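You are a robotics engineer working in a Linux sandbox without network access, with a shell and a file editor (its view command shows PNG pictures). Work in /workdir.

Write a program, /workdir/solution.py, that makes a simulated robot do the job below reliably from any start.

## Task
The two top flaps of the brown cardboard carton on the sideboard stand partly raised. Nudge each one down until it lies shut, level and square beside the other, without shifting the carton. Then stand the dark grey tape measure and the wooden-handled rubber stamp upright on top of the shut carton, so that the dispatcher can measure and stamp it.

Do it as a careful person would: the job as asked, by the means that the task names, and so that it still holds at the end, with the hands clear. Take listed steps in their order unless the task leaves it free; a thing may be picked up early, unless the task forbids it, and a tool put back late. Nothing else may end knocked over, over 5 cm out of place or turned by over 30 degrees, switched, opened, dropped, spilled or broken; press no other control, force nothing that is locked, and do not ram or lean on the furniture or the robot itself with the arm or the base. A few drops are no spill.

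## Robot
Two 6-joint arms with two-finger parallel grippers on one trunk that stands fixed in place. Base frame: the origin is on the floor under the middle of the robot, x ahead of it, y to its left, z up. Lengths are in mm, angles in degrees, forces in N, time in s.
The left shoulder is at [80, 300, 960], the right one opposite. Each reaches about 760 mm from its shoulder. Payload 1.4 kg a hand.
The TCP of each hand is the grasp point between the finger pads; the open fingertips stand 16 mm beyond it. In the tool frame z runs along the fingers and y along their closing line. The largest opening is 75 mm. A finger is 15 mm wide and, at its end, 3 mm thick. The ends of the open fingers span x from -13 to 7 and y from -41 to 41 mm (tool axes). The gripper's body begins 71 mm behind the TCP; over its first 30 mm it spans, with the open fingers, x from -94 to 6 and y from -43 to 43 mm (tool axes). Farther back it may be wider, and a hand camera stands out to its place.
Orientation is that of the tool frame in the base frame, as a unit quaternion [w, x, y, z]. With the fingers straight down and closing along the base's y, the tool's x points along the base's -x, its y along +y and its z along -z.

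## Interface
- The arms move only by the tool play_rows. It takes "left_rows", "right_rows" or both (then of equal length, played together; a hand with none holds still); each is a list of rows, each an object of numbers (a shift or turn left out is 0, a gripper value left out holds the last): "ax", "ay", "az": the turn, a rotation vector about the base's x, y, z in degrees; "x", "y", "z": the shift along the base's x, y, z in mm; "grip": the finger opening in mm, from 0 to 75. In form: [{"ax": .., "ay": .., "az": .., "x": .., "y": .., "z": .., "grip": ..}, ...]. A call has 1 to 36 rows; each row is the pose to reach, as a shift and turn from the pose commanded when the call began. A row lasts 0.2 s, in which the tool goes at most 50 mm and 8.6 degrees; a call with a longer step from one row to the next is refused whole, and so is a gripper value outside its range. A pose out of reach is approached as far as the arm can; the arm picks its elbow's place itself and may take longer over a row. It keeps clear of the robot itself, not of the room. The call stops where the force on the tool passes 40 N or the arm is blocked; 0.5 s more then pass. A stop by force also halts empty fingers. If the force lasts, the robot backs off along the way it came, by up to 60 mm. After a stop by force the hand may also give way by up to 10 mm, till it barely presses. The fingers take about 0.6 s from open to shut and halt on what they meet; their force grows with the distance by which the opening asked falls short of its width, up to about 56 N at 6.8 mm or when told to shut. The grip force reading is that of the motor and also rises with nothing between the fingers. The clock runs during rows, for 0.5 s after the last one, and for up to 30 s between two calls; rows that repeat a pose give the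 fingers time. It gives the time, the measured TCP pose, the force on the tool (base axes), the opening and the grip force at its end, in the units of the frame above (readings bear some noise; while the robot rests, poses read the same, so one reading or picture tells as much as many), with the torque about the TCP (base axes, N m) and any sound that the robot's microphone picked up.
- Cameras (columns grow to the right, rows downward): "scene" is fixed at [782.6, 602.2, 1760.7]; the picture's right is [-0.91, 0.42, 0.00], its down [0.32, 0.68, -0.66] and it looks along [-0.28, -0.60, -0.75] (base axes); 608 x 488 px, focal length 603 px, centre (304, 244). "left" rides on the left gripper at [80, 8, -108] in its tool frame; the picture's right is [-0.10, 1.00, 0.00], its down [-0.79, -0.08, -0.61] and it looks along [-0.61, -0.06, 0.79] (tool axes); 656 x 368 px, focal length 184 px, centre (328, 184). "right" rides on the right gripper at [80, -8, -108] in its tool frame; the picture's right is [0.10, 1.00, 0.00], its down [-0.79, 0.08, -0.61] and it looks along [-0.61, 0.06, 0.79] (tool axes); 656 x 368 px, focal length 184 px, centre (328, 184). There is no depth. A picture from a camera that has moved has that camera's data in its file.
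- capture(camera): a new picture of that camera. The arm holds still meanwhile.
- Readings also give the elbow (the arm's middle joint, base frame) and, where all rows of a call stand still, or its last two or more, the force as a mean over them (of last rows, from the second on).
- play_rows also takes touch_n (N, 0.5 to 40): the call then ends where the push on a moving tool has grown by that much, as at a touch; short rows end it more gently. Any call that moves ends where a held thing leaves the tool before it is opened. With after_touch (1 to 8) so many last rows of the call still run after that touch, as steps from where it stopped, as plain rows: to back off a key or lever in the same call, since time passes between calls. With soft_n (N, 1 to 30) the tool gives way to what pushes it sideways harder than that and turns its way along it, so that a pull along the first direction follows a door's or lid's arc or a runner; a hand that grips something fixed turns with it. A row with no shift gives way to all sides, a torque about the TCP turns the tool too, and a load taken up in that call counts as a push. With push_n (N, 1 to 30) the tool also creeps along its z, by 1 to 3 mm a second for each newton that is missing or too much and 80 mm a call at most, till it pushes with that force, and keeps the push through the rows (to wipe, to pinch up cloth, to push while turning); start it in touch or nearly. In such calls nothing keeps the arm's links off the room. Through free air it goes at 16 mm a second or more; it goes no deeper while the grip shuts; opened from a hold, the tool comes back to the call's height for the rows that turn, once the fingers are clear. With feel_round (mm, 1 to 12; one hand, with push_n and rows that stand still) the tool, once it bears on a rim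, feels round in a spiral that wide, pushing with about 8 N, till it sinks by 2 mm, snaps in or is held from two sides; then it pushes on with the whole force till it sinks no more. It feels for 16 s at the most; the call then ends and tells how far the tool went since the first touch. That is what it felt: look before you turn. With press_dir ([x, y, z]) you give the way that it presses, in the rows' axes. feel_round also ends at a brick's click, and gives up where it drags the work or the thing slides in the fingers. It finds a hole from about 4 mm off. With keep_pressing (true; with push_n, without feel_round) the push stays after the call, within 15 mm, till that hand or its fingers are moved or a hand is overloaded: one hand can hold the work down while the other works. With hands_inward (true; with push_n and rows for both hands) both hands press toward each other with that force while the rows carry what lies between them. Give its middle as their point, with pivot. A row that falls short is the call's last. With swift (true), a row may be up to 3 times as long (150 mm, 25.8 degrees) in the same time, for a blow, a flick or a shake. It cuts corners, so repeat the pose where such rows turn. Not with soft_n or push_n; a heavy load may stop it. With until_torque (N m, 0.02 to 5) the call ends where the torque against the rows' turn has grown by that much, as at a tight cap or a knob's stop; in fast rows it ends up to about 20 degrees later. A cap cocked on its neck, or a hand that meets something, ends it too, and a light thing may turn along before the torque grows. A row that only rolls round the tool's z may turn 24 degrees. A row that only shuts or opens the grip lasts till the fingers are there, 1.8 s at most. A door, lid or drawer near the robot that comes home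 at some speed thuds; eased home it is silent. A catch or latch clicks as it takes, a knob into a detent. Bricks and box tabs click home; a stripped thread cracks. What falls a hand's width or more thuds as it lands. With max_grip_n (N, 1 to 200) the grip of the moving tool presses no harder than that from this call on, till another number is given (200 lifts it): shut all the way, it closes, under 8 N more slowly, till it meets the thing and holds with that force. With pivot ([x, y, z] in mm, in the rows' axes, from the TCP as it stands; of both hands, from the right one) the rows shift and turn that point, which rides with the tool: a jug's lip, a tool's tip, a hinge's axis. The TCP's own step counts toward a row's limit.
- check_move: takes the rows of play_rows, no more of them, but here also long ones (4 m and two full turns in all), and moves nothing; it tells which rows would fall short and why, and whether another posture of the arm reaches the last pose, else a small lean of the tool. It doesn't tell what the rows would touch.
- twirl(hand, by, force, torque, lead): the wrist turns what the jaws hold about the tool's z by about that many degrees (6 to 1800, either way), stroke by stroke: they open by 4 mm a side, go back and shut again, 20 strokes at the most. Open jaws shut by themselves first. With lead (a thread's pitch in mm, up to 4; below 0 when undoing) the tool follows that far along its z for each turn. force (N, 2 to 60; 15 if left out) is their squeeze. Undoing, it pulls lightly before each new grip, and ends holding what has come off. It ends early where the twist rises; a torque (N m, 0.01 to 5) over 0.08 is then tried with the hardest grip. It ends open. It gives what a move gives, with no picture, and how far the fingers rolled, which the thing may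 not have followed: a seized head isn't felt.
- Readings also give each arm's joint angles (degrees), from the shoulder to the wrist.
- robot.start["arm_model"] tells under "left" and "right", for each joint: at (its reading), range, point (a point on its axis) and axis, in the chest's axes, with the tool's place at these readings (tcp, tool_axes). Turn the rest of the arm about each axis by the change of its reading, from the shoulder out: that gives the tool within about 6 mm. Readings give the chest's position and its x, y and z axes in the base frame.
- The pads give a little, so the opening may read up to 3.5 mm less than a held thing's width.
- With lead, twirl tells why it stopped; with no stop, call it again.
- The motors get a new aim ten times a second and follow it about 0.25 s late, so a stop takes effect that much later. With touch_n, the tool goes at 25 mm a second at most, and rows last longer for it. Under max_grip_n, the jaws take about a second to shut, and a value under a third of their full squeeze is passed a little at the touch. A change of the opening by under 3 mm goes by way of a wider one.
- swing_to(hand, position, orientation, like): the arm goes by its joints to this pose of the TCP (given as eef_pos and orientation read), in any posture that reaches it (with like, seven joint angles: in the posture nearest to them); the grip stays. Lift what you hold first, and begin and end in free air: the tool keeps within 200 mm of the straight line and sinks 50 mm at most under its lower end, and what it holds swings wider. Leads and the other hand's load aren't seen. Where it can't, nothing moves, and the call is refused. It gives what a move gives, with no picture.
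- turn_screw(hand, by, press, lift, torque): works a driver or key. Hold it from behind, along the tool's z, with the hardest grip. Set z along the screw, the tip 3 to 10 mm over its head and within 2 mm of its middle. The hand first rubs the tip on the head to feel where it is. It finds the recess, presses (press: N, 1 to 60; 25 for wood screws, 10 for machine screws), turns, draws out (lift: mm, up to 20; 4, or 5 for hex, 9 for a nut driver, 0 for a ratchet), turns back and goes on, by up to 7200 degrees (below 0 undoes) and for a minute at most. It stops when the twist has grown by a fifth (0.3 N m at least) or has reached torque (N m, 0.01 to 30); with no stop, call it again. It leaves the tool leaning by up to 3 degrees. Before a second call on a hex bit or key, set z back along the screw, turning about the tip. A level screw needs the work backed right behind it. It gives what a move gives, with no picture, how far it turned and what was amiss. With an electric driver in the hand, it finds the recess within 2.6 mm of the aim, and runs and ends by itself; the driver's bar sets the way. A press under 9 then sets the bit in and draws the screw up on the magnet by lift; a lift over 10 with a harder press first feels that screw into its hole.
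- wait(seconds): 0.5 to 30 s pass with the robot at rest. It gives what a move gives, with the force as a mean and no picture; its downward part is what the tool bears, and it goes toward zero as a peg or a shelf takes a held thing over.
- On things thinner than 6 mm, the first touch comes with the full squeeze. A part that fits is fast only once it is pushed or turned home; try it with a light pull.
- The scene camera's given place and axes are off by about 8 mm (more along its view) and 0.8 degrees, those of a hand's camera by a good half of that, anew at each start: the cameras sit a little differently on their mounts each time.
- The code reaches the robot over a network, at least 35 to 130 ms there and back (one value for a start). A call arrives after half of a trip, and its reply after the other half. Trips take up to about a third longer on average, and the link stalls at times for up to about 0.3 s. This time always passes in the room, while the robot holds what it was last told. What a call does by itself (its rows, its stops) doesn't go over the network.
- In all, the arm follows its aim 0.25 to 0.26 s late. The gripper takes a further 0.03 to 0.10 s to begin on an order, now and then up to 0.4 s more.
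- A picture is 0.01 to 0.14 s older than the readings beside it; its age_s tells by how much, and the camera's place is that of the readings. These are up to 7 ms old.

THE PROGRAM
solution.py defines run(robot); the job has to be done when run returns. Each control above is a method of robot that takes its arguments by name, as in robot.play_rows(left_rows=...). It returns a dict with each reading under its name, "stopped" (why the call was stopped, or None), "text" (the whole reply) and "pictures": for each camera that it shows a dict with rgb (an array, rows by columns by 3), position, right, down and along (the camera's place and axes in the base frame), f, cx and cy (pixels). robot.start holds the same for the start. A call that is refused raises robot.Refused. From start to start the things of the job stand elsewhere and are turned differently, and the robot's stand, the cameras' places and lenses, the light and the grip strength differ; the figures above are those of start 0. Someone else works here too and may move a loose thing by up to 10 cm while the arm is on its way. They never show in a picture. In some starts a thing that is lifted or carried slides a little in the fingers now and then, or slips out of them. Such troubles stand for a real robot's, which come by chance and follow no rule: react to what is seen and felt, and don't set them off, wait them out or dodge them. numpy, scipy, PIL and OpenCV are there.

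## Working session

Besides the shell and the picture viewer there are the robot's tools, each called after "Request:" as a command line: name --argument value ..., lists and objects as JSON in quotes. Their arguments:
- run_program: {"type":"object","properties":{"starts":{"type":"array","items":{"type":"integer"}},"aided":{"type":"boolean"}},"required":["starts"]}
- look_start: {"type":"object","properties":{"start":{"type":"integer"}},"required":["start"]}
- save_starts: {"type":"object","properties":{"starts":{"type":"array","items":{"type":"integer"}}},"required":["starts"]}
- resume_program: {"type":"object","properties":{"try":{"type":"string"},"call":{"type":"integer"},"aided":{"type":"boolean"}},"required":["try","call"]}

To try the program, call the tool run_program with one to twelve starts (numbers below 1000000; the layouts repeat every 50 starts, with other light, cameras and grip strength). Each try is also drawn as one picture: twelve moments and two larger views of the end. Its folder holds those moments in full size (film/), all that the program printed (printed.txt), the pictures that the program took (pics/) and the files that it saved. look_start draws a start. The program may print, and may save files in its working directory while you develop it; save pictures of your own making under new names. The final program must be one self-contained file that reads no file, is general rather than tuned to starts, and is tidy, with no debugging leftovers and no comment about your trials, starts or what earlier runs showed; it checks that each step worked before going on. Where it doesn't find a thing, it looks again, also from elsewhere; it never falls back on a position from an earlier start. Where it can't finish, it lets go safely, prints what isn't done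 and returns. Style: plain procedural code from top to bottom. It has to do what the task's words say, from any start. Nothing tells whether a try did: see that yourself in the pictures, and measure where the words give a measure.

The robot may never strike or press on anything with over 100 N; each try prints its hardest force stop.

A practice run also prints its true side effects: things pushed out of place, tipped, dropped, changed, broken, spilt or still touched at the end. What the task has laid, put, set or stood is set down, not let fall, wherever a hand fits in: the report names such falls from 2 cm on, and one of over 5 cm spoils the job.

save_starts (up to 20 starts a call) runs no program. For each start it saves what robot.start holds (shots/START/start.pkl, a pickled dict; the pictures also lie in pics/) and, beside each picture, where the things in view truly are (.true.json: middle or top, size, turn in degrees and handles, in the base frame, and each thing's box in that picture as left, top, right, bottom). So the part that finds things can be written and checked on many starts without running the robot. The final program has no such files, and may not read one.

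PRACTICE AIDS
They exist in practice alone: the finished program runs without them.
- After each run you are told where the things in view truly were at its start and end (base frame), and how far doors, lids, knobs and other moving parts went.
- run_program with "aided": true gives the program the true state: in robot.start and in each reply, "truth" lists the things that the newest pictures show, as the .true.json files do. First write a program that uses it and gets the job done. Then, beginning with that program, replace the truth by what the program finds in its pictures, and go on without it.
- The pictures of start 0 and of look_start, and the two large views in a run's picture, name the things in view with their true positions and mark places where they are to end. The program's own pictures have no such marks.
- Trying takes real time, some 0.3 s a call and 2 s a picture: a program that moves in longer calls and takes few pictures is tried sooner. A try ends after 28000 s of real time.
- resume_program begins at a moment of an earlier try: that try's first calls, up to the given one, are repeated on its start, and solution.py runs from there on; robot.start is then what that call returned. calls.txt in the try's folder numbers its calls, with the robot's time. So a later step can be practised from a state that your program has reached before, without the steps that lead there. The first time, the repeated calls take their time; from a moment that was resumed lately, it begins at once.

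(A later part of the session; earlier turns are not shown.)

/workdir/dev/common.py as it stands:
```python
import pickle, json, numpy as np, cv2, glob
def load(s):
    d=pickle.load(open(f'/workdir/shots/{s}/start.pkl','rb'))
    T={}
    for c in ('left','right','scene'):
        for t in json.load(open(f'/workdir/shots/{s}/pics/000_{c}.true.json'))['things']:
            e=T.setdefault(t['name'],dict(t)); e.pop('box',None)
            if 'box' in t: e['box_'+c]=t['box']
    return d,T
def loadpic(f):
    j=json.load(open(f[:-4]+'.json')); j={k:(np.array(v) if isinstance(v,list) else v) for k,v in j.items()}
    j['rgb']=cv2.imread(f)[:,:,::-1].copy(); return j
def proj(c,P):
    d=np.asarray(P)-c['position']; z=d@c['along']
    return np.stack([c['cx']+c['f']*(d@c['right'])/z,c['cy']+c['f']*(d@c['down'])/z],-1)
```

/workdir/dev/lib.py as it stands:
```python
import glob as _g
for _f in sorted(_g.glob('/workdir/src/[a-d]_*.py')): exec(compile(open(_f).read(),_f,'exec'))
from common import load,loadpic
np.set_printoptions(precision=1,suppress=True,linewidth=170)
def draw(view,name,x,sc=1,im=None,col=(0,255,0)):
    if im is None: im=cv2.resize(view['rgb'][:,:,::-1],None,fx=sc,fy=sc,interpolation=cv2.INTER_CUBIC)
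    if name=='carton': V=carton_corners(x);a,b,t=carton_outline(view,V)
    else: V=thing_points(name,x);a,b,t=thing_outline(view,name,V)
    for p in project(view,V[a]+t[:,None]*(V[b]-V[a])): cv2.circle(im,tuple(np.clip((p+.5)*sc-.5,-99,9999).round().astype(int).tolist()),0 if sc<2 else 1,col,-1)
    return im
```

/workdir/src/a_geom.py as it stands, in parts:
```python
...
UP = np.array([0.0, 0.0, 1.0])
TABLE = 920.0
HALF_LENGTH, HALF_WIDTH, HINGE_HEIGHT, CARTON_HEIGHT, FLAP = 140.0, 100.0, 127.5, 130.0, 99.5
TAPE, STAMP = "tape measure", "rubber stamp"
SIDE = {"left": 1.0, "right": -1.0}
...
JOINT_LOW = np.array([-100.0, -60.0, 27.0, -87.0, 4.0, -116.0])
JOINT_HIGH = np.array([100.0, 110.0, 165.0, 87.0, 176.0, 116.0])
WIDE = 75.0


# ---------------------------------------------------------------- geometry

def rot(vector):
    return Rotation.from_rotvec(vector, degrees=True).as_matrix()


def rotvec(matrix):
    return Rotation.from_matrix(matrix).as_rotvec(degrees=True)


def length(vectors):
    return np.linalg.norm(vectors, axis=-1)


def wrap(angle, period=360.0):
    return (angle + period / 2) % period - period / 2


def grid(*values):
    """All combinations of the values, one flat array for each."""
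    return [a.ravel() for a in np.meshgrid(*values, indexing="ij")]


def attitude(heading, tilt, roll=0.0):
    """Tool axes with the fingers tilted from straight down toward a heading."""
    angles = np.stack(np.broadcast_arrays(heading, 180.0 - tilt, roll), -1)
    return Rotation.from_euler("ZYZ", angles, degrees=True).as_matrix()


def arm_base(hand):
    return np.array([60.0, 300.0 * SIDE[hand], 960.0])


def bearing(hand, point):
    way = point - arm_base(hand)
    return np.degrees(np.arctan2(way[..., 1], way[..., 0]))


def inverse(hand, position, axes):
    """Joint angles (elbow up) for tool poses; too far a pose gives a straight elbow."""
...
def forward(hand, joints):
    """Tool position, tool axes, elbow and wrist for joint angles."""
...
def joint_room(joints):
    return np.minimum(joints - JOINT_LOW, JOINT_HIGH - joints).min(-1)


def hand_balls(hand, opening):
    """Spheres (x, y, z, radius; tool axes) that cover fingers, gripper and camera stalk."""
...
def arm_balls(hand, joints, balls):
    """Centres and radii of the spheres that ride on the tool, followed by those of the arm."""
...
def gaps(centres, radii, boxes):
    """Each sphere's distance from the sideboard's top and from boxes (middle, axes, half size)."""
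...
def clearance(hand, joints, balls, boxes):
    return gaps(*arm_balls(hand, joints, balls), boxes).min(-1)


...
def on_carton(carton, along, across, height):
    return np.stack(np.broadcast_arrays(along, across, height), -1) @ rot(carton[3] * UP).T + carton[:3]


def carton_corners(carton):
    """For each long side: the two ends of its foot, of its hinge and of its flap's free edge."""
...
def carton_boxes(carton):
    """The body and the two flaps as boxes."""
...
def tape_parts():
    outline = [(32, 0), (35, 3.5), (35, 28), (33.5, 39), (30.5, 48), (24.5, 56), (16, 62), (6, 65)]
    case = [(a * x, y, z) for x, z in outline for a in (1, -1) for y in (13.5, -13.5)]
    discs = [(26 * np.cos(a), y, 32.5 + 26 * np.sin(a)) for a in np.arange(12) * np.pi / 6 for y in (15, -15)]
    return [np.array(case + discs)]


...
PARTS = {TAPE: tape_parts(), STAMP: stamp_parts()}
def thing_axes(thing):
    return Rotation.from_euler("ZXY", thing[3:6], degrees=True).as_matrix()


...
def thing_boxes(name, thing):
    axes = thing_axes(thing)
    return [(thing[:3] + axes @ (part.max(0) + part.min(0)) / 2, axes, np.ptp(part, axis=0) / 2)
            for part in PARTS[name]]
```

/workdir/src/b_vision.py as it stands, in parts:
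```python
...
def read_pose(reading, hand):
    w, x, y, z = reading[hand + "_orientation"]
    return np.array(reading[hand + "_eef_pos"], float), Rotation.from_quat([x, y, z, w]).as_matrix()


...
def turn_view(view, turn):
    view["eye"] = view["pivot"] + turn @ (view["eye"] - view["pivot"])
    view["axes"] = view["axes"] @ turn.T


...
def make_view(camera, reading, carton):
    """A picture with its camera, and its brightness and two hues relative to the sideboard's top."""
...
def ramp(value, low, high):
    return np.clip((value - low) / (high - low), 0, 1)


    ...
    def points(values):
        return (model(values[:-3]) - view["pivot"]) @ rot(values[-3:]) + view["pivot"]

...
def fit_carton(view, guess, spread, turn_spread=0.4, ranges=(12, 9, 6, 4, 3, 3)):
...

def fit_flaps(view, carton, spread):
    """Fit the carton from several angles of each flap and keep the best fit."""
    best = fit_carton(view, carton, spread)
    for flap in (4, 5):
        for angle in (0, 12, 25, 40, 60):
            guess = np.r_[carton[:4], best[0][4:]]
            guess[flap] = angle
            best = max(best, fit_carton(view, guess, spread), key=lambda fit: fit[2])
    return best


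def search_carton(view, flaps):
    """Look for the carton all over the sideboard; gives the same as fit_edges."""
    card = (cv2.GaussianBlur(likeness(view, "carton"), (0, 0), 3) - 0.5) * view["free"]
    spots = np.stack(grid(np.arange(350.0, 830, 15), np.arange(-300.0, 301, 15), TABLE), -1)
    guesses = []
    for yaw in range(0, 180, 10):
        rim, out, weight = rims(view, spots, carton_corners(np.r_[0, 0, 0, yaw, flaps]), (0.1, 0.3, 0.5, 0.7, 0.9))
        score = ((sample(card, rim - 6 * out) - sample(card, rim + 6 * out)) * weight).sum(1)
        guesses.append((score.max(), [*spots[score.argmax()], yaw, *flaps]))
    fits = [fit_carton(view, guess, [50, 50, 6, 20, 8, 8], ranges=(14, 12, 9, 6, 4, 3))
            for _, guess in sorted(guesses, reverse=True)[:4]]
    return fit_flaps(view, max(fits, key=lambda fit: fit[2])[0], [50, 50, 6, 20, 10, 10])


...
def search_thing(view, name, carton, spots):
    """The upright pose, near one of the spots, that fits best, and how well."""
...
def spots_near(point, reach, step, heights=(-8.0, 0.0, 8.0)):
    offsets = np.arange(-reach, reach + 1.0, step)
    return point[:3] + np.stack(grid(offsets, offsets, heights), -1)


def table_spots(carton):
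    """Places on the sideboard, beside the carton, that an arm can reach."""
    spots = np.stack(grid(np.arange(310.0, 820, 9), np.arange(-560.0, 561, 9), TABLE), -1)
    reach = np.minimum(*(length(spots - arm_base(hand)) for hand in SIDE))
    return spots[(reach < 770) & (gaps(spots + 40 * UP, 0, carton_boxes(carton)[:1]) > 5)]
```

```bash
cd /workdir/src && sed -i 's/for y in (13.5, -13.5)/for y in (14.3, -14.3)/; s/for y in (15, -15)\]/for y in (15.7, -15.7)]/' a_geom.py && cat > c_motion.py <<'E'
# ---------------------------------------------------------------- motion

def pose_of(rig, hand):
    return read_pose(rig["reading"], hand)


def opening_of(rig, hand):
    return rig["reading"][hand + "_opening"]


def obstacles(rig, without=None):
    boxes = [] if rig["carton"] is None else carton_boxes(rig["carton"])
    for name, thing in rig["things"].items():
        if name != without:
            boxes += thing_boxes(name, thing)
    return boxes


def play(rig, hand, positions, axes, stride):
    """Follow finely spaced poses at up to stride mm a row, easing in and out. False if that was stopped."""
    turns = length(rotvec(axes[1:] @ np.swapaxes(axes[:-1], 1, 2)))
    effort = np.r_[0, np.cumsum(np.maximum(length(np.diff(positions, axis=0)) / stride, turns / 6.5) + 1e-6)]
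    count = int(effort[-1]) + 2
    pace = np.minimum(np.minimum(np.arange(count), np.arange(count)[::-1]) + 1, 2)
    picks = np.interp(np.cumsum(pace) / pace.sum() * effort[-1], effort, np.arange(len(effort))).round().astype(int)
    for first in range(0, count, 36):
        origin, frame = rig["aim"][hand]
        part = picks[first:first + 36]
        values = np.hstack([positions[part] - origin, rotvec(axes[part] @ frame.T)])
        rows = [dict(zip(("x", "y", "z", "ax", "ay", "az"), row)) for row in values.tolist()]
        rig["reading"] = rig["robot"].play_rows(**{hand + "_rows": rows})
        rig["aim"][hand] = positions[part[-1]], axes[part[-1]]
        if rig["reading"]["stopped"] or length(pose_of(rig, hand)[0] - positions[part[-1]]) > 45:
            rig["aim"][hand] = pose_of(rig, hand)
            return False
    return True


def slide(rig, hand, position, axes=None, stride=14.0):
    """Move the commanded pose along a straight line."""
    origin, frame = rig["aim"][hand]
    share = np.linspace(0, 1, 201)[:, None]
    turn = np.zeros(3) if axes is None else rotvec(axes @ frame.T)
    return play(rig, hand, origin + share * (position - origin), rot(share * turn) @ frame, stride)


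def within_reach(hand, position, axes):
    """The pose itself, or else with the fingers leant outward as little as the arm needs to get there."""
    across = rot(bearing(hand, position) * UP)[:, 1]
    leant = rot(-np.arange(0.0, 16.0)[:, None] * across) @ axes
    return position, leant[np.argmax(np.minimum(joint_room(inverse(hand, position, leant)), 0))]


def settle(rig, hand, position, axes, tolerance=2.5, stride=14.0):
    """Bring the measured pose to a pose, commanding as far beyond it as the soft joints trail."""
    if not slide(rig, hand, *within_reach(hand, position, axes), stride):
        return False
    return trim(rig, hand, position, axes, tolerance)


def trim(rig, hand, position, axes, tolerance):
    for _ in range(4):
        at, frame = pose_of(rig, hand)
        miss, twist = position - at, rotvec(within_reach(hand, position, axes)[1] @ frame.T)
        if length(miss) < tolerance and length(twist) < tolerance:
            break
        aim, aim_axes = rig["aim"][hand]
        aim = position + np.clip(aim + 0.9 * miss - position, -20, 20)
        if not slide(rig, hand, *within_reach(hand, aim, rot(0.6 * twist) @ aim_axes)):
            return False
    return length(pose_of(rig, hand)[0] - position) < tolerance + 6


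def shortfall(gap, run):
    """By how much paths come nearer to things than they should, given how near their two ends are."""
    need = np.minimum(gap[:, :1] + 0.3 * run, gap[:, -1:] + 0.3 * (run[:, -1:] - run))
    return np.maximum(np.minimum(need - 2, 30) - gap, 0).max(1)


def travel(rig, hand, goal, load=None):
    """Go to joint angles by the shortest of a family of arcs that keeps clear. load: name and tool points."""
    start = inverse(hand, *rig["aim"][hand])
    balls = hand_balls(hand, opening_of(rig, hand))
    if load:
        balls = np.vstack([balls, np.c_[load[1], np.full(len(load[1]), 4.0)]])
    boxes = obstacles(rig, load[0] if load else None)
    lift, fold, begin, end = grid([0, 6, 12, 18, 26, 36], [0, 12, 25, 40], [0, 0.25], [1, 0.75])

    def arcs(count, k):
        share = np.linspace(0, 1, count)
        done = ramp(share, begin[k, None], end[k, None])[..., None]
        bulge = lift[k, None] * [0, -1, 0, 0.6, 0, 0] + fold[k, None] * [0, -1, 1, 0, 0, 0]
        joints = start + (3 - 2 * done) * done ** 2 * (goal - start) + np.sin(np.pi * share)[:, None] * bulge[:, None]
        return np.clip(joints, np.minimum(JOINT_LOW, start), np.maximum(JOINT_HIGH, start))

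    centres, radii = arm_balls(hand, arcs(40, np.arange(len(lift))).reshape(-1, 6), balls)
    centres = centres.reshape(len(lift), 40, -1, 3)
    run = np.cumsum(length(np.diff(centres, axis=1, prepend=centres[:, :1])).max(-1), 1)
    gap = gaps(centres, radii, boxes).min(-1)
    over_clutter = gaps(centres, radii, []).min(-1) - 70
    best = np.argmin(shortfall(gap, run) + 0.3 * shortfall(over_clutter, run) + 0.01 * run[:, -1])
    if gap[best].min() < min(gap[best, 0] - 4, 0):
        return False
    return play(rig, hand, *forward(hand, arcs(800, np.array([best]))[0])[:2], 28.0 if load else 40.0)


def raise_hand(rig, hand, by):
    """Go up without turning, drawing back toward the shoulder where the reach needs it."""
    position, axes = rig["aim"][hand]
    inward = -rot(bearing(hand, position) * UP)[:, 0]
    goals = position + by * UP + np.arange(0.0, 0.6 * by, 3)[:, None] * inward
    reached = joint_room(inverse(hand, goals, axes)) >= 0
    return slide(rig, hand, *within_reach(hand, goals[np.argmax(reached) if reached.any() else -1], axes), 20.0)


def lower_to_rest(rig, hand, lowest, stalls):
    """Step down till the hand has stopped following for so many steps. False if it meets nothing."""
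    stalled = 0
    while stalled < stalls:
        before = pose_of(rig, hand)[0][2]
        if before < lowest or not slide(rig, hand, rig["aim"][hand][0] - 6 * UP):
            return False
        stalled = stalled + 1 if before - pose_of(rig, hand)[0][2] < 2.0 else 0
    return True


def grip(rig, hand, opening, force=40):
    rows = [{"grip": float(value)} for value in np.atleast_1d(opening)]
    rig["reading"] = rig["robot"].play_rows(**{hand + "_rows": rows + rows[-1:]}, max_grip_n=force)
    return opening_of(rig, hand)


def park(rig, hand):
    """Draw the arm back to where it hides the least of the work from the scene camera."""
    swing, lean = grid(SIDE[hand] * np.arange(0.0, 61, 15), [-12.0, -30.0])
    joints = np.stack(np.broadcast_arrays(swing, lean, 68 - lean, 75.0, 90.0, 0.0), -1)
    centres, radii = arm_balls(hand, joints, hand_balls(hand, WIDE))
    eye = np.array(rig["robot"].start["pictures"]["scene"]["position"])
    sight = np.stack(grid(np.arange(400.0, 760, 50), np.arange(-400.0, 401, 50), TABLE + 50), -1) - eye
    aside = length(np.cross((centres - eye)[:, :, None], sight / length(sight)[:, None]))
    hidden = (aside < radii[:, None] + 15).any(1).sum(1)
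    crowding = np.maximum(60 - gaps(centres, radii, obstacles(rig)).min(1), 0)
    return travel(rig, hand, joints[np.argmin(hidden + crowding + 0.02 * abs(swing) - 0.02 * lean)])


E
cat > d_job.py <<'E'
# ---------------------------------------------------------------- looking

def look(rig, camera):
    """A new view. That of the scene camera is corrected by what is known of its mount."""
    pictures = rig["robot"].capture(camera=camera)["pictures"]
    view = make_view(camera, {**rig["reading"], "pictures": pictures}, rig["carton"])
    if camera == "scene":
        view.update(rig["scene"])
    return view


def register_scene(rig, view, carton, turn):
    """Move the scene camera so that the carton it has seen, with that turn, is where the carton is known to be."""
    turn_view(view, rot(turn))
    eye = view["eye"] + rig["carton"][:3] - carton[:3]
    rig["scene"] = {"eye": eye, "pivot": eye, "axes": view["axes"]}
    view.update(rig["scene"])


def lookout(rig, hand, heading):
    """Take a hand camera's view over the sideboard."""
    position = arm_base(hand) + rot(SIDE[hand] * 5 * UP) @ [245.0, 0.0, 165.0]
    travel(rig, hand, inverse(hand, *within_reach(hand, position, attitude(-SIDE[hand] * heading, 33.0))))
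    return look(rig, hand)


def survey(rig):
    """Find the carton with all three cameras, and the two things as far as the scene camera shows them."""
    scene = make_view("scene", rig["reading"], None)
    seen, turn, match = search_carton(scene, [30.0, 30.0])
    if match > CARTON_MATCH:
        rig["carton"] = np.r_[seen[:2], TABLE, seen[3:]]
    fits = []
    for hand in SIDE:
        low = TABLE + 100 - pose_of(rig, hand)[0][2]
        if low > 0:
            raise_hand(rig, hand, low)
        view = lookout(rig, hand, 10.0)
        if rig["carton"] is None:
            carton, _, quality = search_carton(view, [30.0, 30.0])
        else:
            carton, _, quality = fit_carton(view, rig["carton"], [12, 12, 5, 0.7, 2, 2], ranges=(14, 12, 9, 6, 4, 3, 3))
        if quality > CARTON_MATCH:
            fits.append(carton)
            rig["carton"] = np.r_[np.mean(fits, 0)[:2], TABLE, carton[3:]]
    if rig["carton"] is None:
        return False
    seen, turn, match = max((seen, turn, match), fit_flaps(scene, rig["carton"], [30, 30, 6, 3, 10, 10]),
                            key=lambda fit: fit[2])
    if match > CARTON_MATCH:
        rig["carton"][3:] = seen[3:]
        register_scene(rig, scene, seen, turn)
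    for name in PARTS:
        thing, match = search_thing(scene, name, rig["carton"], table_spots(rig["carton"]))
        if match > THING_MATCH[name]:
            rig["things"][name] = thing
    return True


def check_carton(rig, view):
    """Bring the carton and its flaps up to date. True if it is seen where it was."""
    before = rig["carton"]
    carton, _, match = fit_flaps(view, before, [10, 10, 0.1, 3, 10, 10], 0.01)
    if match < CARTON_MATCH + 0.1:
        other, _, quality = search_carton(view, before[4:], 0.01)
        if quality > match + 0.1:
            carton, match = other, quality
            if abs(wrap(carton[3] - before[3])) > 90:
                carton = np.r_[carton[:3], carton[3] + 180, carton[5], carton[4]]
    if match < CARTON_MATCH:
        return False
    rig["carton"] = np.r_[carton[:2], TABLE, carton[3:]]
    return length(carton[:2] - before[:2]) < 8 and abs(wrap(carton[3] - before[3])) < 3


def find_near(rig, hand, name, reach):
    """Find a thing in the hand's camera near where it was. Gives the hand's true tilt, or None."""
    view = look(rig, hand)
    spots = spots_near(rig["things"][name], reach, max(4.0, reach / 16))
    thing, match = search_thing(view, name, rig["carton"], spots)
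    if match < THING_MATCH[name]:
        return None
    rig["things"][name] = thing
    return view["skew"]


def find_anew(rig, name):
    """Look for a thing on the sideboard and on the carton, with one camera after the other."""
    rig["things"].pop(name, None)
    top = on_carton(rig["carton"], *grid(np.arange(-135.0, 136, 9), np.arange(-90.0, 91, 9), CARTON_HEIGHT))
    spots = np.vstack([table_spots(rig["carton"]), top])
    for camera, heading in (("scene", 0), ("right", 10), ("left", 10), ("right", 40), ("left", 40)):
        view = look(rig, camera) if camera == "scene" else lookout(rig, camera, heading)
        thing, match = search_thing(view, name, rig["carton"], spots)
        if match > THING_MATCH[name]:
            rig["things"][name] = thing
            return True
    return False


# ---------------------------------------------------------------- the flaps

def plan_nudge(rig, flap):
    """The hand, and its poses above the flap and with its lower fingertip on the shut flap."""
    carton, side = rig["carton"], 1 if flap == 4 else -1
    slope = np.radians(np.clip(carton[flap], 0, 60))
    lever = 0.66 * FLAP * np.cos(slope)
    rise = FLAP * np.sin(slope) + 22
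    along, veer, tilt, roll, ease = grid(np.arange(-110.0, 111, 22), [-30, -15, 0, 15, 30], np.arange(36.0, 85, 4),
                                         [-95, -75, -55, 55, 75, 95], [0, 8, 16])
    tips = on_carton(carton, along, side * (HALF_WIDTH - lever), CARTON_HEIGHT)
    finger = np.stack(np.broadcast_arrays(0.0, -np.sign(roll) * (WIDE / 2 + 3), 16.0), -1)[..., None]
    shut, half_shut = carton.copy(), carton.copy()
    shut[flap], half_shut[flap] = 0, carton[flap] / 2
    things = obstacles(rig)[3:]
    plans = []
    for hand in SIDE:
        heading = bearing(hand, tips) + veer
        low_axes, high_axes = attitude(heading, tilt, roll), attitude(heading, tilt + ease, roll)
        low, high = tips - (low_axes @ finger)[..., 0], tips + rise * UP - (high_axes @ finger)[..., 0]
        low_joints, high_joints = inverse(hand, low, low_axes), inverse(hand, high, high_axes)
        room = np.minimum(joint_room(low_joints), joint_room(high_joints))
        for sign, pressing in ((-1, [0, 1, 2]), (1, [8, 9, 10])):
            k = np.flatnonzero((room > 1) & (np.sign(roll) == sign))
            if not len(k):
                continue
            balls = hand_balls(hand, WIDE)
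            rest = np.delete(balls, pressing, 0)
            above = clearance(hand, high_joints[k], balls, carton_boxes(carton) + things)
            midway = clearance(hand, 0.75 * low_joints[k] + 0.25 * high_joints[k], rest, carton_boxes(half_shut))
            below = clearance(hand, low_joints[k], rest, carton_boxes(shut) + things)
            cost = (np.maximum(18 - above, 0) + 0.5 * np.maximum(15 - midway, 0) + np.maximum(22 - below, 0)
                    + 0.3 * np.maximum(10 - room[k], 0) + 0.1 * ease[k] + 0.03 * abs(along[k]) + 0.03 * tilt[k]
                    + 0.02 * abs(veer[k]))
            best = k[np.argmin(cost)]
            plans.append((cost.min(), hand, (high[best], high_axes[best]), (low[best], low_axes[best])))
    return min(plans, key=lambda plan: plan[0])[1:] if plans else None


def nudge_flap(rig, flap):
    plan = plan_nudge(rig, flap)
    if plan is None:
        return
    hand, high, (low, axes) = plan
    if travel(rig, hand, inverse(hand, *high)) and trim(rig, hand, *high, 8.0):
        before = rig["carton"]
        check_carton(rig, look(rig, "scene"))
        if length(rig["carton"][:2] - before[:2]) < 10:
            if slide(rig, hand, low + 6 * UP, axes, 10.0) and lower_to_rest(rig, hand, low[2] - 25, 2):
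                rig["carton"][flap] = 0.0
            slide(rig, hand, *high, 20.0)
    park(rig, hand)


def open_flaps(rig):
    """The flaps that are not shut, the one nearer to the robot first."""
    hinges = carton_corners(rig["carton"])[[2, 8], 0]
    return [flap for flap in 4 + np.argsort(hinges) if rig["carton"][flap] > SHUT_ANGLE]


def shut_flaps(rig):
    for _ in range(7):
        if not open_flaps(rig):
            break
        nudge_flap(rig, open_flaps(rig)[0])
        check_carton(rig, look(rig, "scene"))
    return not open_flaps(rig)


# ---------------------------------------------------------------- the two things

def viewpoint(foot, heading, tilt):
    """A pose behind and above a thing from which the hand's camera sees all of it."""
    back = np.stack([np.cos(np.radians(heading)), np.sin(np.radians(heading)), 0 * heading], -1)
    return foot + 112 * UP - 80 * back, attitude(heading, tilt)


def stands_on_carton(rig, name):
    thing = rig["things"].get(name)
    if thing is None:
        return False
    along, across, height = (thing[:3] - rig["carton"][:3]) @ rot(rig["carton"][3] * UP)
    return (abs(along) < HALF_LENGTH - 25 and abs(across) < HALF_WIDTH - 25 and abs(height - CARTON_HEIGHT) < 25
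            and thing_axes(thing)[2, 2] > 0.95)


def plan_places(rig, hand, name, height):
    """For each tilt in TILTS: the cost, foot and heading of the best place for a thing on the carton."""
    along, across = grid(np.arange(-96.0, 97, 12), np.arange(-55.0, 56, 11))
    spots = on_carton(rig["carton"], along, across, CARTON_HEIGHT)
    cost = 0.02 * (np.maximum(abs(along) - 70, 0) ** 2 + np.maximum(abs(across) - 35, 0) ** 2)
    other = TAPE if name == STAMP else STAMP
    if stands_on_carton(rig, other):
        apart = length(spots - rig["things"][other][:3])
        cost += 0.2 * np.maximum(115 - apart, 0) + 1e3 * (apart < 80)
    else:
        reach = length(spots - arm_base("left" if hand == "right" else "right"))
        left_over = np.where(length(spots[:, None] - spots) > 110, reach, 1e3).min(1)
        cost += 0.06 * (left_over - reach.min()) + 0.3 * np.maximum(left_over - 600, 0) - 0.02 * (reach - reach.max())
    spot, veer = grid(np.arange(len(spots)), np.arange(-45.0, 46, 15))
    heading = bearing(hand, spots[spot]) + veer
    balls, boxes = hand_balls(hand, 60.0), obstacles(rig, name)
    places = []
    for tilt in TILTS:
        axes = attitude(heading, tilt)
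        joints = inverse(hand, spots[spot] + height * UP, axes)
        room = np.minimum(joint_room(joints), joint_room(inverse(hand, spots[spot] + (height + 25) * UP, axes)))
        total = np.where(room > 0, cost[spot] + 0.03 * abs(veer) + 0.3 * np.maximum(10 - room, 0), 1e4)
        k = np.flatnonzero(room > 0)
        if len(k):
            gap = clearance(hand, joints[k], balls, boxes)
            total[k] += 0.04 * np.maximum(24 - gap, 0) ** 2 + 1e3 * (gap < 4)
        best = np.argmin(total)
        places.append((total[best], spots[spot[best]], heading[best]))
    return places


def place_costs(places, tilt):
    """What each place costs a hand that took the thing with this tilt: any other tilt leans the thing."""
    lean = abs(TILTS - np.asarray(tilt)[..., None])
    return np.array([place[0] for place in places]) + 0.7 * lean + 0.1 * lean ** 2 + 1e3 * (lean > 18)


def plan_grasp(rig, name):
    """The best way to take a thing. It is direct if it serves to stand the thing on the carton."""
    thing, boxes = rig["things"][name], obstacles(rig, name)
    plans = []
    for hand in SIDE:
        radial = bearing(hand, thing[:3])
        veers = np.r_[np.arange(-88.0, 89, 4), wrap(thing[3] - radial, 180)]
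        veer, tilt, height = grid(veers, TILTS, GRASP_HEIGHTS[name])
        heading = radial + veer
        positions, axes = thing[:3] + height[:, None] * UP, attitude(heading, tilt)
        above = viewpoint(thing[:3], heading, tilt)[0]
        joints = [inverse(hand, positions + share * (above - positions), axes) for share in (0, 0.25, 0.5)]
        room = np.min([joint_room(q) for q in joints], 0)
        k = np.flatnonzero(room > 0)
        if not len(k):
            continue
        askew = abs(wrap(heading[k] - thing[3], 180)) * (name == TAPE)
        onward = place_costs(plan_places(rig, hand, name, GRASP_HEIGHTS[name][0]), tilt[k]).min(1)
        direct = (askew < 9) & (onward < 500)
        for opening in OPENINGS[name]:
            gap = np.min([clearance(hand, q[k], hand_balls(hand, opening), boxes) for q in joints], 0)
            cost = (0.08 * np.maximum(22 - gap, 0) ** 2 + 0.5 * np.maximum(10 - room[k], 0) + 0.04 * abs(veer[k])
                    + 0.05 * abs(tilt[k] - 48) + 0.3 * (WIDE - opening) + 1e3 * (gap < 3)
                    + np.where(direct, onward + askew + 0.5 * abs(height[k] - GRASP_HEIGHTS[name][0]),
                               200 + 0.6 * askew + WIDE - opening - 0.5 * height[k]))
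            best = np.argmin(cost)
            plans.append({"cost": cost[best], "hand": hand, "heading": heading[k][best], "tilt": tilt[k][best],
                          "height": height[k][best], "opening": opening, "direct": direct[best]})
    return min((plan for plan in plans if plan["cost"] < 1e3), key=lambda plan: plan["cost"], default=None)


def approach(rig, name):
    """Bring the open fingers round a thing, looking again at each stage. Gives the plan, or None."""
    hand = None
    for _ in range(4):
        plan = plan_grasp(rig, name)
        if plan is None:
            return None
        if hand not in (None, plan["hand"]):
            park(rig, hand)
        hand, before = plan["hand"], rig["things"][name]
        above, axes = viewpoint(before[:3], plan["heading"], plan["tilt"])
        at, frame = rig["aim"][hand]
        if rig.pop("looked", None) is before and length(at - above) < 25 and length(rotvec(axes @ frame.T)) < 18:
            break
        if not travel(rig, hand, inverse(hand, *clear_viewpoint(rig, hand, above, axes))):
            return None
        skew = find_near(rig, hand, name, 120.0)
        if skew is None:
            return None
        rig["looked"] = rig["things"][name]
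    if abs(opening_of(rig, hand) - plan["opening"]) > 3:
        grip(rig, hand, plan["opening"])
    for share, tolerance in ((0.5, 4.0), (0.0, 2.5)):
        foot = rig["things"][name][:3]
        grasp = foot + plan["height"] * UP
        above = viewpoint(foot, plan["heading"], plan["tilt"])[0]
        arrived = settle(rig, hand, grasp + share * (above - grasp), skew.T @ axes, tolerance)
        skew = find_near(rig, hand, name, 20.0) if arrived else None
        if skew is None or length(rig["things"][name][:3] - foot) > 22:
            slide(rig, hand, *clear_viewpoint(rig, hand, above, axes))
            return None
    trim(rig, hand, rig["things"][name][:3] + plan["height"] * UP, skew.T @ axes, 3.0)
    return {**plan, "skew": skew}


def clear_viewpoint(rig, hand, position, axes):
    """The nearest pose to a viewpoint that is in reach and clear of everything."""
    radial = rot(bearing(hand, position) * UP)
    up, back, lean = grid(np.arange(0.0, 121, 15), np.arange(0.0, 121, 20), np.arange(0.0, 31, 5))
    positions = position + up[:, None] * UP - back[:, None] * radial[:, 0]
    leant = rot(-lean[:, None] * radial[:, 1]) @ axes
    joints = inverse(hand, positions, leant)
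    gap = clearance(hand, joints, hand_balls(hand, WIDE), obstacles(rig))
    best = np.argmin(up + 0.6 * back + 3 * lean + 10 * np.maximum(15 - gap, 0) + 1e3 * (joint_room(joints) < 0))
    return positions[best], leant[best]


def hold_of(rig, hand, name, skew):
    """A thing's foot and axes in the tool's true frame."""
    position, axes = pose_of(rig, hand)
    thing = rig["things"][name]
    return (thing[:3] - position) @ skew @ axes, (skew @ axes).T @ thing_axes(thing)


def holds(rig, hand):
    return opening_of(rig, hand) > 10


def let_go(rig, hand, name, hold, skew):
    """Open the fingers gently and draw them back off the thing."""
    position, axes = pose_of(rig, hand)
    turned = skew @ axes @ hold[1]
    foot = position + skew @ axes @ hold[0]
    rig["things"][name] = np.r_[foot, np.degrees(np.arctan2(turned[1, 0], turned[0, 0])), 0, 0]
    width = opening_of(rig, hand)
    grip(rig, hand, np.minimum(width + np.array([3.5, 7, 14, 30]), WIDE))
    heading = np.degrees(np.arctan2(axes[1, 2], axes[0, 2]))
    above = viewpoint(foot, heading, 0.0)[0]
    slide(rig, hand, *within_reach(hand, (position + above) / 2, rig["aim"][hand][1]), 12.0)
    slide(rig, hand, *clear_viewpoint(rig, hand, above, rig["aim"][hand][1]), 25.0)


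def set_down(rig, hand, name, hold, foot, axes, skew):
    """Lower a held thing till it bears on what is under the foot, and let go. False if it is lost on the way."""
    position = foot - axes @ hold[0]
    if not (settle(rig, hand, position + 22 * UP, skew.T @ axes, 5.0) and holds(rig, hand)):
        return False
    aim = rig["aim"][hand][0]
    if not slide(rig, hand, np.r_[(aim + position)[:2] / 2, position[2] + 2], skew.T @ axes, 8.0):
        return False
    if not (lower_to_rest(rig, hand, position[2] - 30, 1) and holds(rig, hand)):
        return False
    let_go(rig, hand, name, hold, skew)
    return True


def turn_in_place(rig, plan, name, hold):
    """Set the thing down close by, turned and placed so that the next grasp is easy."""
    hand, thing = plan["hand"], rig["things"][name]
    frame = plan["skew"] @ pose_of(rig, hand)[1]
    dx, dy, turn = grid(np.arange(-30.0, 31, 15), np.arange(-45.0, 46, 15), np.arange(-90.0, 91, 6))
    feet = thing[:3] + np.stack([dx, dy, 0 * dx], -1)
    axes = rot(turn[:, None] * UP) @ frame
    balls, boxes = hand_balls(hand, WIDE), obstacles(rig, name)
    cost = 0.15 * np.hypot(dx, dy) + 0.05 * abs(turn) + 1e3 * (feet[:, 0] < min(thing[0], 520))
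    for share in (0.35, 0.7, 1.0):
        between = rot(share * turn[:, None] * UP) @ frame
        joints = inverse(hand, thing[:3] + share * (feet - thing[:3]) - between @ hold[0] + 10 * UP, between)
        cost += 5 * np.maximum(15 - clearance(hand, joints, balls, boxes), 0) + 3 * np.maximum(-joint_room(joints), 0)
    cost += 3 * np.maximum(15 - gaps(feet + 60 * UP, 40, boxes), 0)
    veer = wrap(thing[3] + turn - bearing(hand, feet), 180) * (name == TAPE)
    joints = inverse(hand, feet + plan["height"] * UP, attitude(bearing(hand, feet) + veer, 57.0))
    cost += (0.4 * abs(veer) + 2 * np.maximum(8 - joint_room(joints), 0)
             + 2 * np.maximum(20 - clearance(hand, joints, balls, boxes), 0))
    best = np.argmin(cost)
    return raise_hand(rig, hand, 25.0) and set_down(rig, hand, name, hold, feet[best], axes[best], plan["skew"])


def carry_to_carton(rig, plan, name, hold):
    hand = plan["hand"]
    frame = plan["skew"] @ pose_of(rig, hand)[1]
    tilt, heading = np.degrees([np.arccos(-frame[2, 2]), np.arctan2(frame[1, 2], frame[0, 2])])
    load = name, np.vstack([part[::3] for part in PARTS[name]]) @ hold[1].T + hold[0]
    if not (raise_hand(rig, hand, 35.0) and holds(rig, hand)):
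        return False
    places = plan_places(rig, hand, name, plan["height"])
    best = np.argmin(place_costs(places, tilt))
    _, foot, way = places[best]
    axes = attitude(way, tilt if abs(TILTS[best] - tilt) < 2 else TILTS[best]) @ attitude(heading, tilt).T @ frame
    over = within_reach(hand, foot - axes @ hold[0] + 40 * UP, axes)
    if not (travel(rig, hand, inverse(hand, *over), load) and holds(rig, hand)):
        return False
    view = look(rig, hand)
    return set_down(rig, hand, name, hold, foot, axes, view["skew"])


def stand_on_carton(rig, name):
    for _ in range(7):
        if stands_on_carton(rig, name):
            break
        plan = approach(rig, name) if name in rig["things"] else None
        if plan:
            hand = plan["hand"]
            width = grip(rig, hand, 0.0, 40 if plan["direct"] else 25)
            hold = hold_of(rig, hand, name, plan["skew"])
            if plan["direct"] and 10 < width < 38:
                done = carry_to_carton(rig, plan, name, hold)
            else:
                done = width > 10 and turn_in_place(rig, plan, name, hold)
            if not done:
                if holds(rig, hand):
                    lower_to_rest(rig, hand, TABLE + 20, 2)
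                let_go(rig, hand, name, hold, plan["skew"])
            if find_near(rig, hand, name, 40.0) is not None:
                continue
        for hand in SIDE:
            park(rig, hand)
        find_anew(rig, name)
    for hand in SIDE:
        park(rig, hand)


def run(robot):
    rig = {"robot": robot, "reading": robot.start, "carton": None, "things": {}, "scene": {},
           "aim": {hand: read_pose(robot.start, hand) for hand in SIDE}}
    if not survey(rig):
        print("Not done: the carton was not found.")
        return
    if not shut_flaps(rig):
        print("Not done: a flap is not shut.")
        return
    for name in (TAPE, STAMP):
        stand_on_carton(rig, name)
    print({name: stands_on_carton(rig, name) for name in PARTS})
E
python3 - <<'E'
s=open('a_geom.py').read()
s=s.replace("WIDE = 75.0\n","""WIDE = 75.0

TILTS = np.arange(30.0, 82, 3)
GRASP_HEIGHTS = {TAPE: (45.0, 53.0), STAMP: (54.0, 59.0)}
OPENINGS = {TAPE: (WIDE, 58.0), STAMP: (WIDE, 60.0, 48.0)}
CARTON_MATCH, THING_MATCH = 0.5, {TAPE: 0.55, STAMP: 0.4}
SHUT_ANGLE = 4.0
""")
open('a_geom.py','w').write(s)
s=open('b_vision.py').read()
s=s.replace("def fit_flaps(view, carton, spread):","def fit_flaps(view, carton, spread, turn_spread=0.4):").replace("best = fit_carton(view, carton, spread)","best = fit_carton(view, carton, spread, turn_spread)").replace("fit_carton(view, guess, spread), key","fit_carton(view, guess, spread, turn_spread), key")
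s=s.replace("def search_carton(view, flaps):","def search_carton(view, flaps, turn_spread=0.4):").replace("[50, 50, 6, 20, 8, 8], ranges=(14","[50, 50, 6, 20, 8, 8], turn_spread, (14").replace("[50, 50, 6, 20, 10, 10])","[50, 50, 6, 20, 10, 10], turn_spread)")
open('b_vision.py','w').write(s)
s=open('c_motion.py').read()
s=s.replace("""    balls = hand_balls(hand, opening_of(rig, hand))
    if load:""","""    if abs(goal - start).max() < 0.5:
        return True
    balls = hand_balls(hand, opening_of(rig, hand))
    if load:""")
open('c_motion.py','w').write(s)
E
cd ../dev && cat > t4.py <<'E'
from lib import *
import time,sys
def ht(R): return np.degrees([np.arctan2(R[1,2],R[0,2]),np.arccos(-R[2,2])]).round()
for s in (map(int,sys.argv[1:]) if sys.argv[1:] else range(40)):
    d,T=load(s);c=T['untaped carton'];t0=time.time()
    rig={'carton':np.r_[c['centre'][:2],920,c['yaw'],35,35.],'things':{n:np.r_[T[n]['centre'][:2],920,T[n]['yaw'],0,0] for n in PARTS}}
    o=f'{s}'
    for f in open_flaps(rig):
        h,hi,lo=plan_nudge(rig,f);g0=clearance(h,inverse(h,*hi),hand_balls(h,75),obstacles(rig));rig['carton'][f]=0
        g=clearance(h,inverse(h,*lo),np.delete(hand_balls(h,75),[0,1,2,8,9,10],0),obstacles(rig))
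        o+=f' {h[0]} t{ht(lo[1])[1]:.0f} g{g0:.0f}/{g:.0f}'
    for n in PARTS:
        p=plan_grasp(rig,n)
        if p is None: o+=' | NONE';continue
        t=rig['things'][n];h=p['hand']
        g=clearance(h,inverse(h,t[:3]+UP*p['height'],attitude(p['heading'],p['tilt'])),hand_balls(h,p['opening']),obstacles(rig,n))
        pl=plan_places(rig,h,n,p['height']);b=np.argmin(place_costs(pl,p['tilt']))
        o+=f" | {h[0]} {'dir' if p['direct'] else 'TURN%d'%abs(wrap(p['heading']-t[3],180))} c{p['cost']:.0f} v{p['heading']-bearing(h,t[:3]):.0f} t{p['tilt']:.0f}>{TILTS[b]:.0f} h{p['height']:.0f} o{p['opening']:.0f} g{g:.0f} {((pl[b][1]-rig['carton'][:3])@rot(UP*c['yaw']))[:2].round().astype(int)}"
        rig['things'][n]=np.r_[pl[b][1],pl[b][2],0,0]
    print(o,'%.0fs'%(time.time()-t0))
E
python3 t4.py | tr -s ' '
```

```text
0 l t56 g34/26 l t56 g27/22 | l dir c20 v-20 t60>60 h45 o75 g14 [-72 0] | l dir c0 v0 t54>54 h54 o75 g37 [ 48 -33] 3s
1 l t52 g33/32 r t52 g32/27 | r TURN36 c199 v68 t54>54 h53 o75 g36 [ 0 -33] | l dir c4 v0 t51>51 h54 o75 g42 [-72 33] 4s
2 l t44 g33/36 l t56 g31/22 | r TURN42 c202 v-44 t60>60 h53 o75 g22 [-72 -33] | l dir c0 v0 t48>48 h54 o75 g41 [24 33] 3s
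3 l t48 g33/32 l t52 g33/27 | r TURN57 c210 v32 t60>60 h53 o75 g20 [-72 -22] | l dir c0 v0 t48>48 h54 o75 g41 [36 22] 4s
4 l t60 g33/22 l t68 g19/8 | l dir c22 v5 t60>66 h53 o75 g22 [72 33] | l dir c22 v-16 t66>72 h59 o75 g14 [-36 44] 2s
5 l t52 g33/28 r t56 g32/22 | r dir c3 v41 t54>54 h45 o75 g28 [-12 -33] | l dir c2 v0 t57>57 h54 o75 g30 [72 33] 3s
6 l t48 g33/32 l t52 g30/27 | r dir c2 v23 t54>54 h45 o75 g28 [-72 0] | l dir c0 v0 t51>51 h54 o75 g42 [48 0] 3s
7 l t56 g33/23 l t80 g18/23 | r TURN42 c201 v52 t57>72 h53 o75 g29 [-72 44] | l dir c5 v0 t63>63 h59 o75 g21 [72 44] 1s
8 l t52 g32/29 l t48 g33/32 | r dir c2 v3 t57>57 h45 o75 g21 [-48 33] | l dir c1 v-24 t48>48 h54 o75 g23 [ 48 -33] 4s
9 l t48 g33/32 r t52 g33/27 | r dir c37 v-46 t33>39 h45 o58 g30 [72 33] | l dir c0 v0 t54>54 h54 o75 g37 [-36 -33] 4s
10 l t56 g33/22 r t56 g33/22 | r dir c7 v-51 t57>57 h45 o75 g21 [-48 -44] | l dir c7 v0 t57>57 h54 o75 g30 [-72 44] 2s
11 l t40 g33/40 l t52 g31/27 | r TURN25 c192 v-44 t45>45 h53 o75 g30 [72 44] | l dir c0 v0 t48>48 h54 o75 g41 [-48 -33] 4s
12 l t52 g33/27 l t48 g33/32 | r TURN19 c188 v-56 t51>54 h53 o75 g41 [-48 -44] | l dir c0 v0 t57>57 h54 o75 g26 [48 33] 3s
13 r t56 g32/22 r t52 g33/27 | r dir c3 v39 t54>54 h45 o75 g28 [-12 33] | l dir c2 v0 t57>57 h54 o75 g30 [ 72 -33] 3s
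14 r t60 g34/22 l t84 g22/24 | r TURN24 c190 v64 t48>69 h53 o75 g40 [ 60 -55] | l dir c13 v0 t63>69 h59 o75 g21 [-72 -44] 1s
15 l t56 g33/22 l t56 g33/22 | r dir c10 v9 t57>60 h45 o75 g21 [-36 -44] | l dir c6 v0 t51>51 h54 o75 g37 [-72 44] 2s
16 l t40 g33/40 l t48 g32/32 | r dir c4 v52 t57>57 h45 o75 g21 [ 60 -33] | l dir c1 v-32 t48>48 h54 o75 g21 [-60 -33] 4s
17 l t56 g33/22 r t56 g33/22 | r dir c9 v-23 t57>60 h45 o75 g21 [48 44] | l dir c7 v0 t60>60 h54 o75 g23 [ 72 -44] 2s
18 r t60 g34/22 l t68 g29/27 | r dir c26 v43 t63>72 h53 o75 g15 [ 24 -44] | l dir c11 v0 t63>66 h59 o75 g21 [-84 -33] 1s
19 l t40 g33/29 l t44 g33/36 | r dir c2 v22 t54>54 h45 o75 g28 [-72 -22] | l dir c1 v-20 t48>48 h54 o75 g20 [36 22] 4s
20 l t40 g33/32 l t40 g33/40 | r dir c2 v3 t57>57 h45 o75 g21 [-12 33] | l dir c2 v0 t48>48 h54 o75 g41 [ 72 -33] 4s
21 l t48 g33/32 l t56 g32/24 | r dir c19 v52 t63>63 h53 o75 g15 [ 36 -33] | l dir c2 v-44 t48>48 h54 o75 g22 [-60 33] 3s
22 l t48 g33/32 r t48 g33/32 | r dir c4 v-58 t51>51 h45 o75 g33 [-24 33] | l dir c0 v0 t48>48 h54 o75 g41 [ 72 -33] 4s
23 l t52 g33/24 l t52 g31/27 | r TURN24 c192 v-60 t45>54 h53 o75 g29 [ 72 -44] | l dir c1 v-12 t48>48 h54 o75 g21 [-60 -33] 3s
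24 r t56 g33/22 r t56 g27/22 | r TURN20 c190 v-68 t57>57 h53 o75 g29 [-72 0] | l dir c5 v0 t63>63 h59 o75 g21 [72 44] 2s
25 r t48 g33/32 r t52 g32/27 | r dir c11 v64 t54>54 h45 o75 g26 [-60 -33] | l dir c0 v0 t51>51 h54 o75 g42 [36 33] 4s
26 r t40 g33/40 r t48 g33/32 | r TURN32 c196 v64 t51>51 h53 o75 g41 [ 72 -33] | l dir c0 v0 t48>48 h54 o75 g41 [-60 11] 4s
27 r t36 g33/43 r t44 g33/36 | r dir c2 v39 t48>48 h45 o75 g32 [72 33] | l dir c0 v0 t48>48 h54 o75 g23 [-60 -33] 4s
28 r t56 g33/22 l t56 g33/22 | r dir c7 v11 t57>57 h45 o75 g21 [-48 -44] | l dir c7 v0 t60>60 h54 o75 g23 [-72 44] 2s
29 l t40 g33/40 l t48 g33/32 | r dir c4 v-45 t54>54 h45 o75 g28 [ 72 -33] | l dir c2 v-52 t48>48 h54 o75 g21 [-60 -33] 3s
30 r t56 g33/22 l t56 g33/22 | r dir c12 v51 t57>60 h45 o75 g21 [-48 -44] | l dir c7 v0 t57>57 h54 o75 g30 [-72 44] 2s
31 l t40 g33/43 l t44 g33/36 | r dir c1 v18 t48>48 h45 o75 g32 [-72 -33] | l dir c0 v-4 t48>48 h54 o75 g33 [24 33] 4s
32 r t44 g33/40 r t52 g31/27 | r dir c2 v-30 t48>48 h45 o75 g32 [72 33] | l dir c0 v0 t51>51 h54 o75 g42 [-60 -33] 3s
33 r t56 g33/22 r t64 g21/13 | r dir c25 v-52 t57>60 h45 o75 g21 [-72 44] | l dir c20 v0 t66>72 h59 o75 g14 [84 44] 1s
34 l t44 g33/36 l t44 g33/36 | r dir c5 v-33 t57>57 h45 o75 g21 [12 33] | l dir c4 v-32 t57>57 h54 o75 g23 [-72 -33] 3s
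35 r t48 g33/33 l t52 g33/27 | r dir c6 v-28 t54>54 h45 o75 g28 [-60 33] | l dir c0 v0 t48>48 h54 o75 g41 [ 36 -33] 3s
36 r t52 g33/27 l t56 g33/22 | r dir c5 v-59 t54>54 h45 o75 g28 [ 0 33] | l dir c4 v0 t48>48 h54 o75 g41 [ 72 -33] 3s
37 r t52 g33/32 r t56 g27/22 | r dir c4 v52 t51>51 h45 o75 g33 [ 72 -22] | l dir c0 v0 t48>48 h54 o75 g41 [-60 -33] 3s
38 l t48 g33/32 r t44 g33/36 | r dir c2 v25 t51>51 h45 o75 g21 [ 60 -33] | l dir c0 v0 t48>48 h54 o75 g41 [-60 11] 4s
39 l t56 g33/23 r t56 g33/22 | r dir c4 v-53 t54>54 h45 o75 g28 [-12 -33] | l dir c5 v0 t48>48 h54 o75 g41 [-72 44] 3s
```

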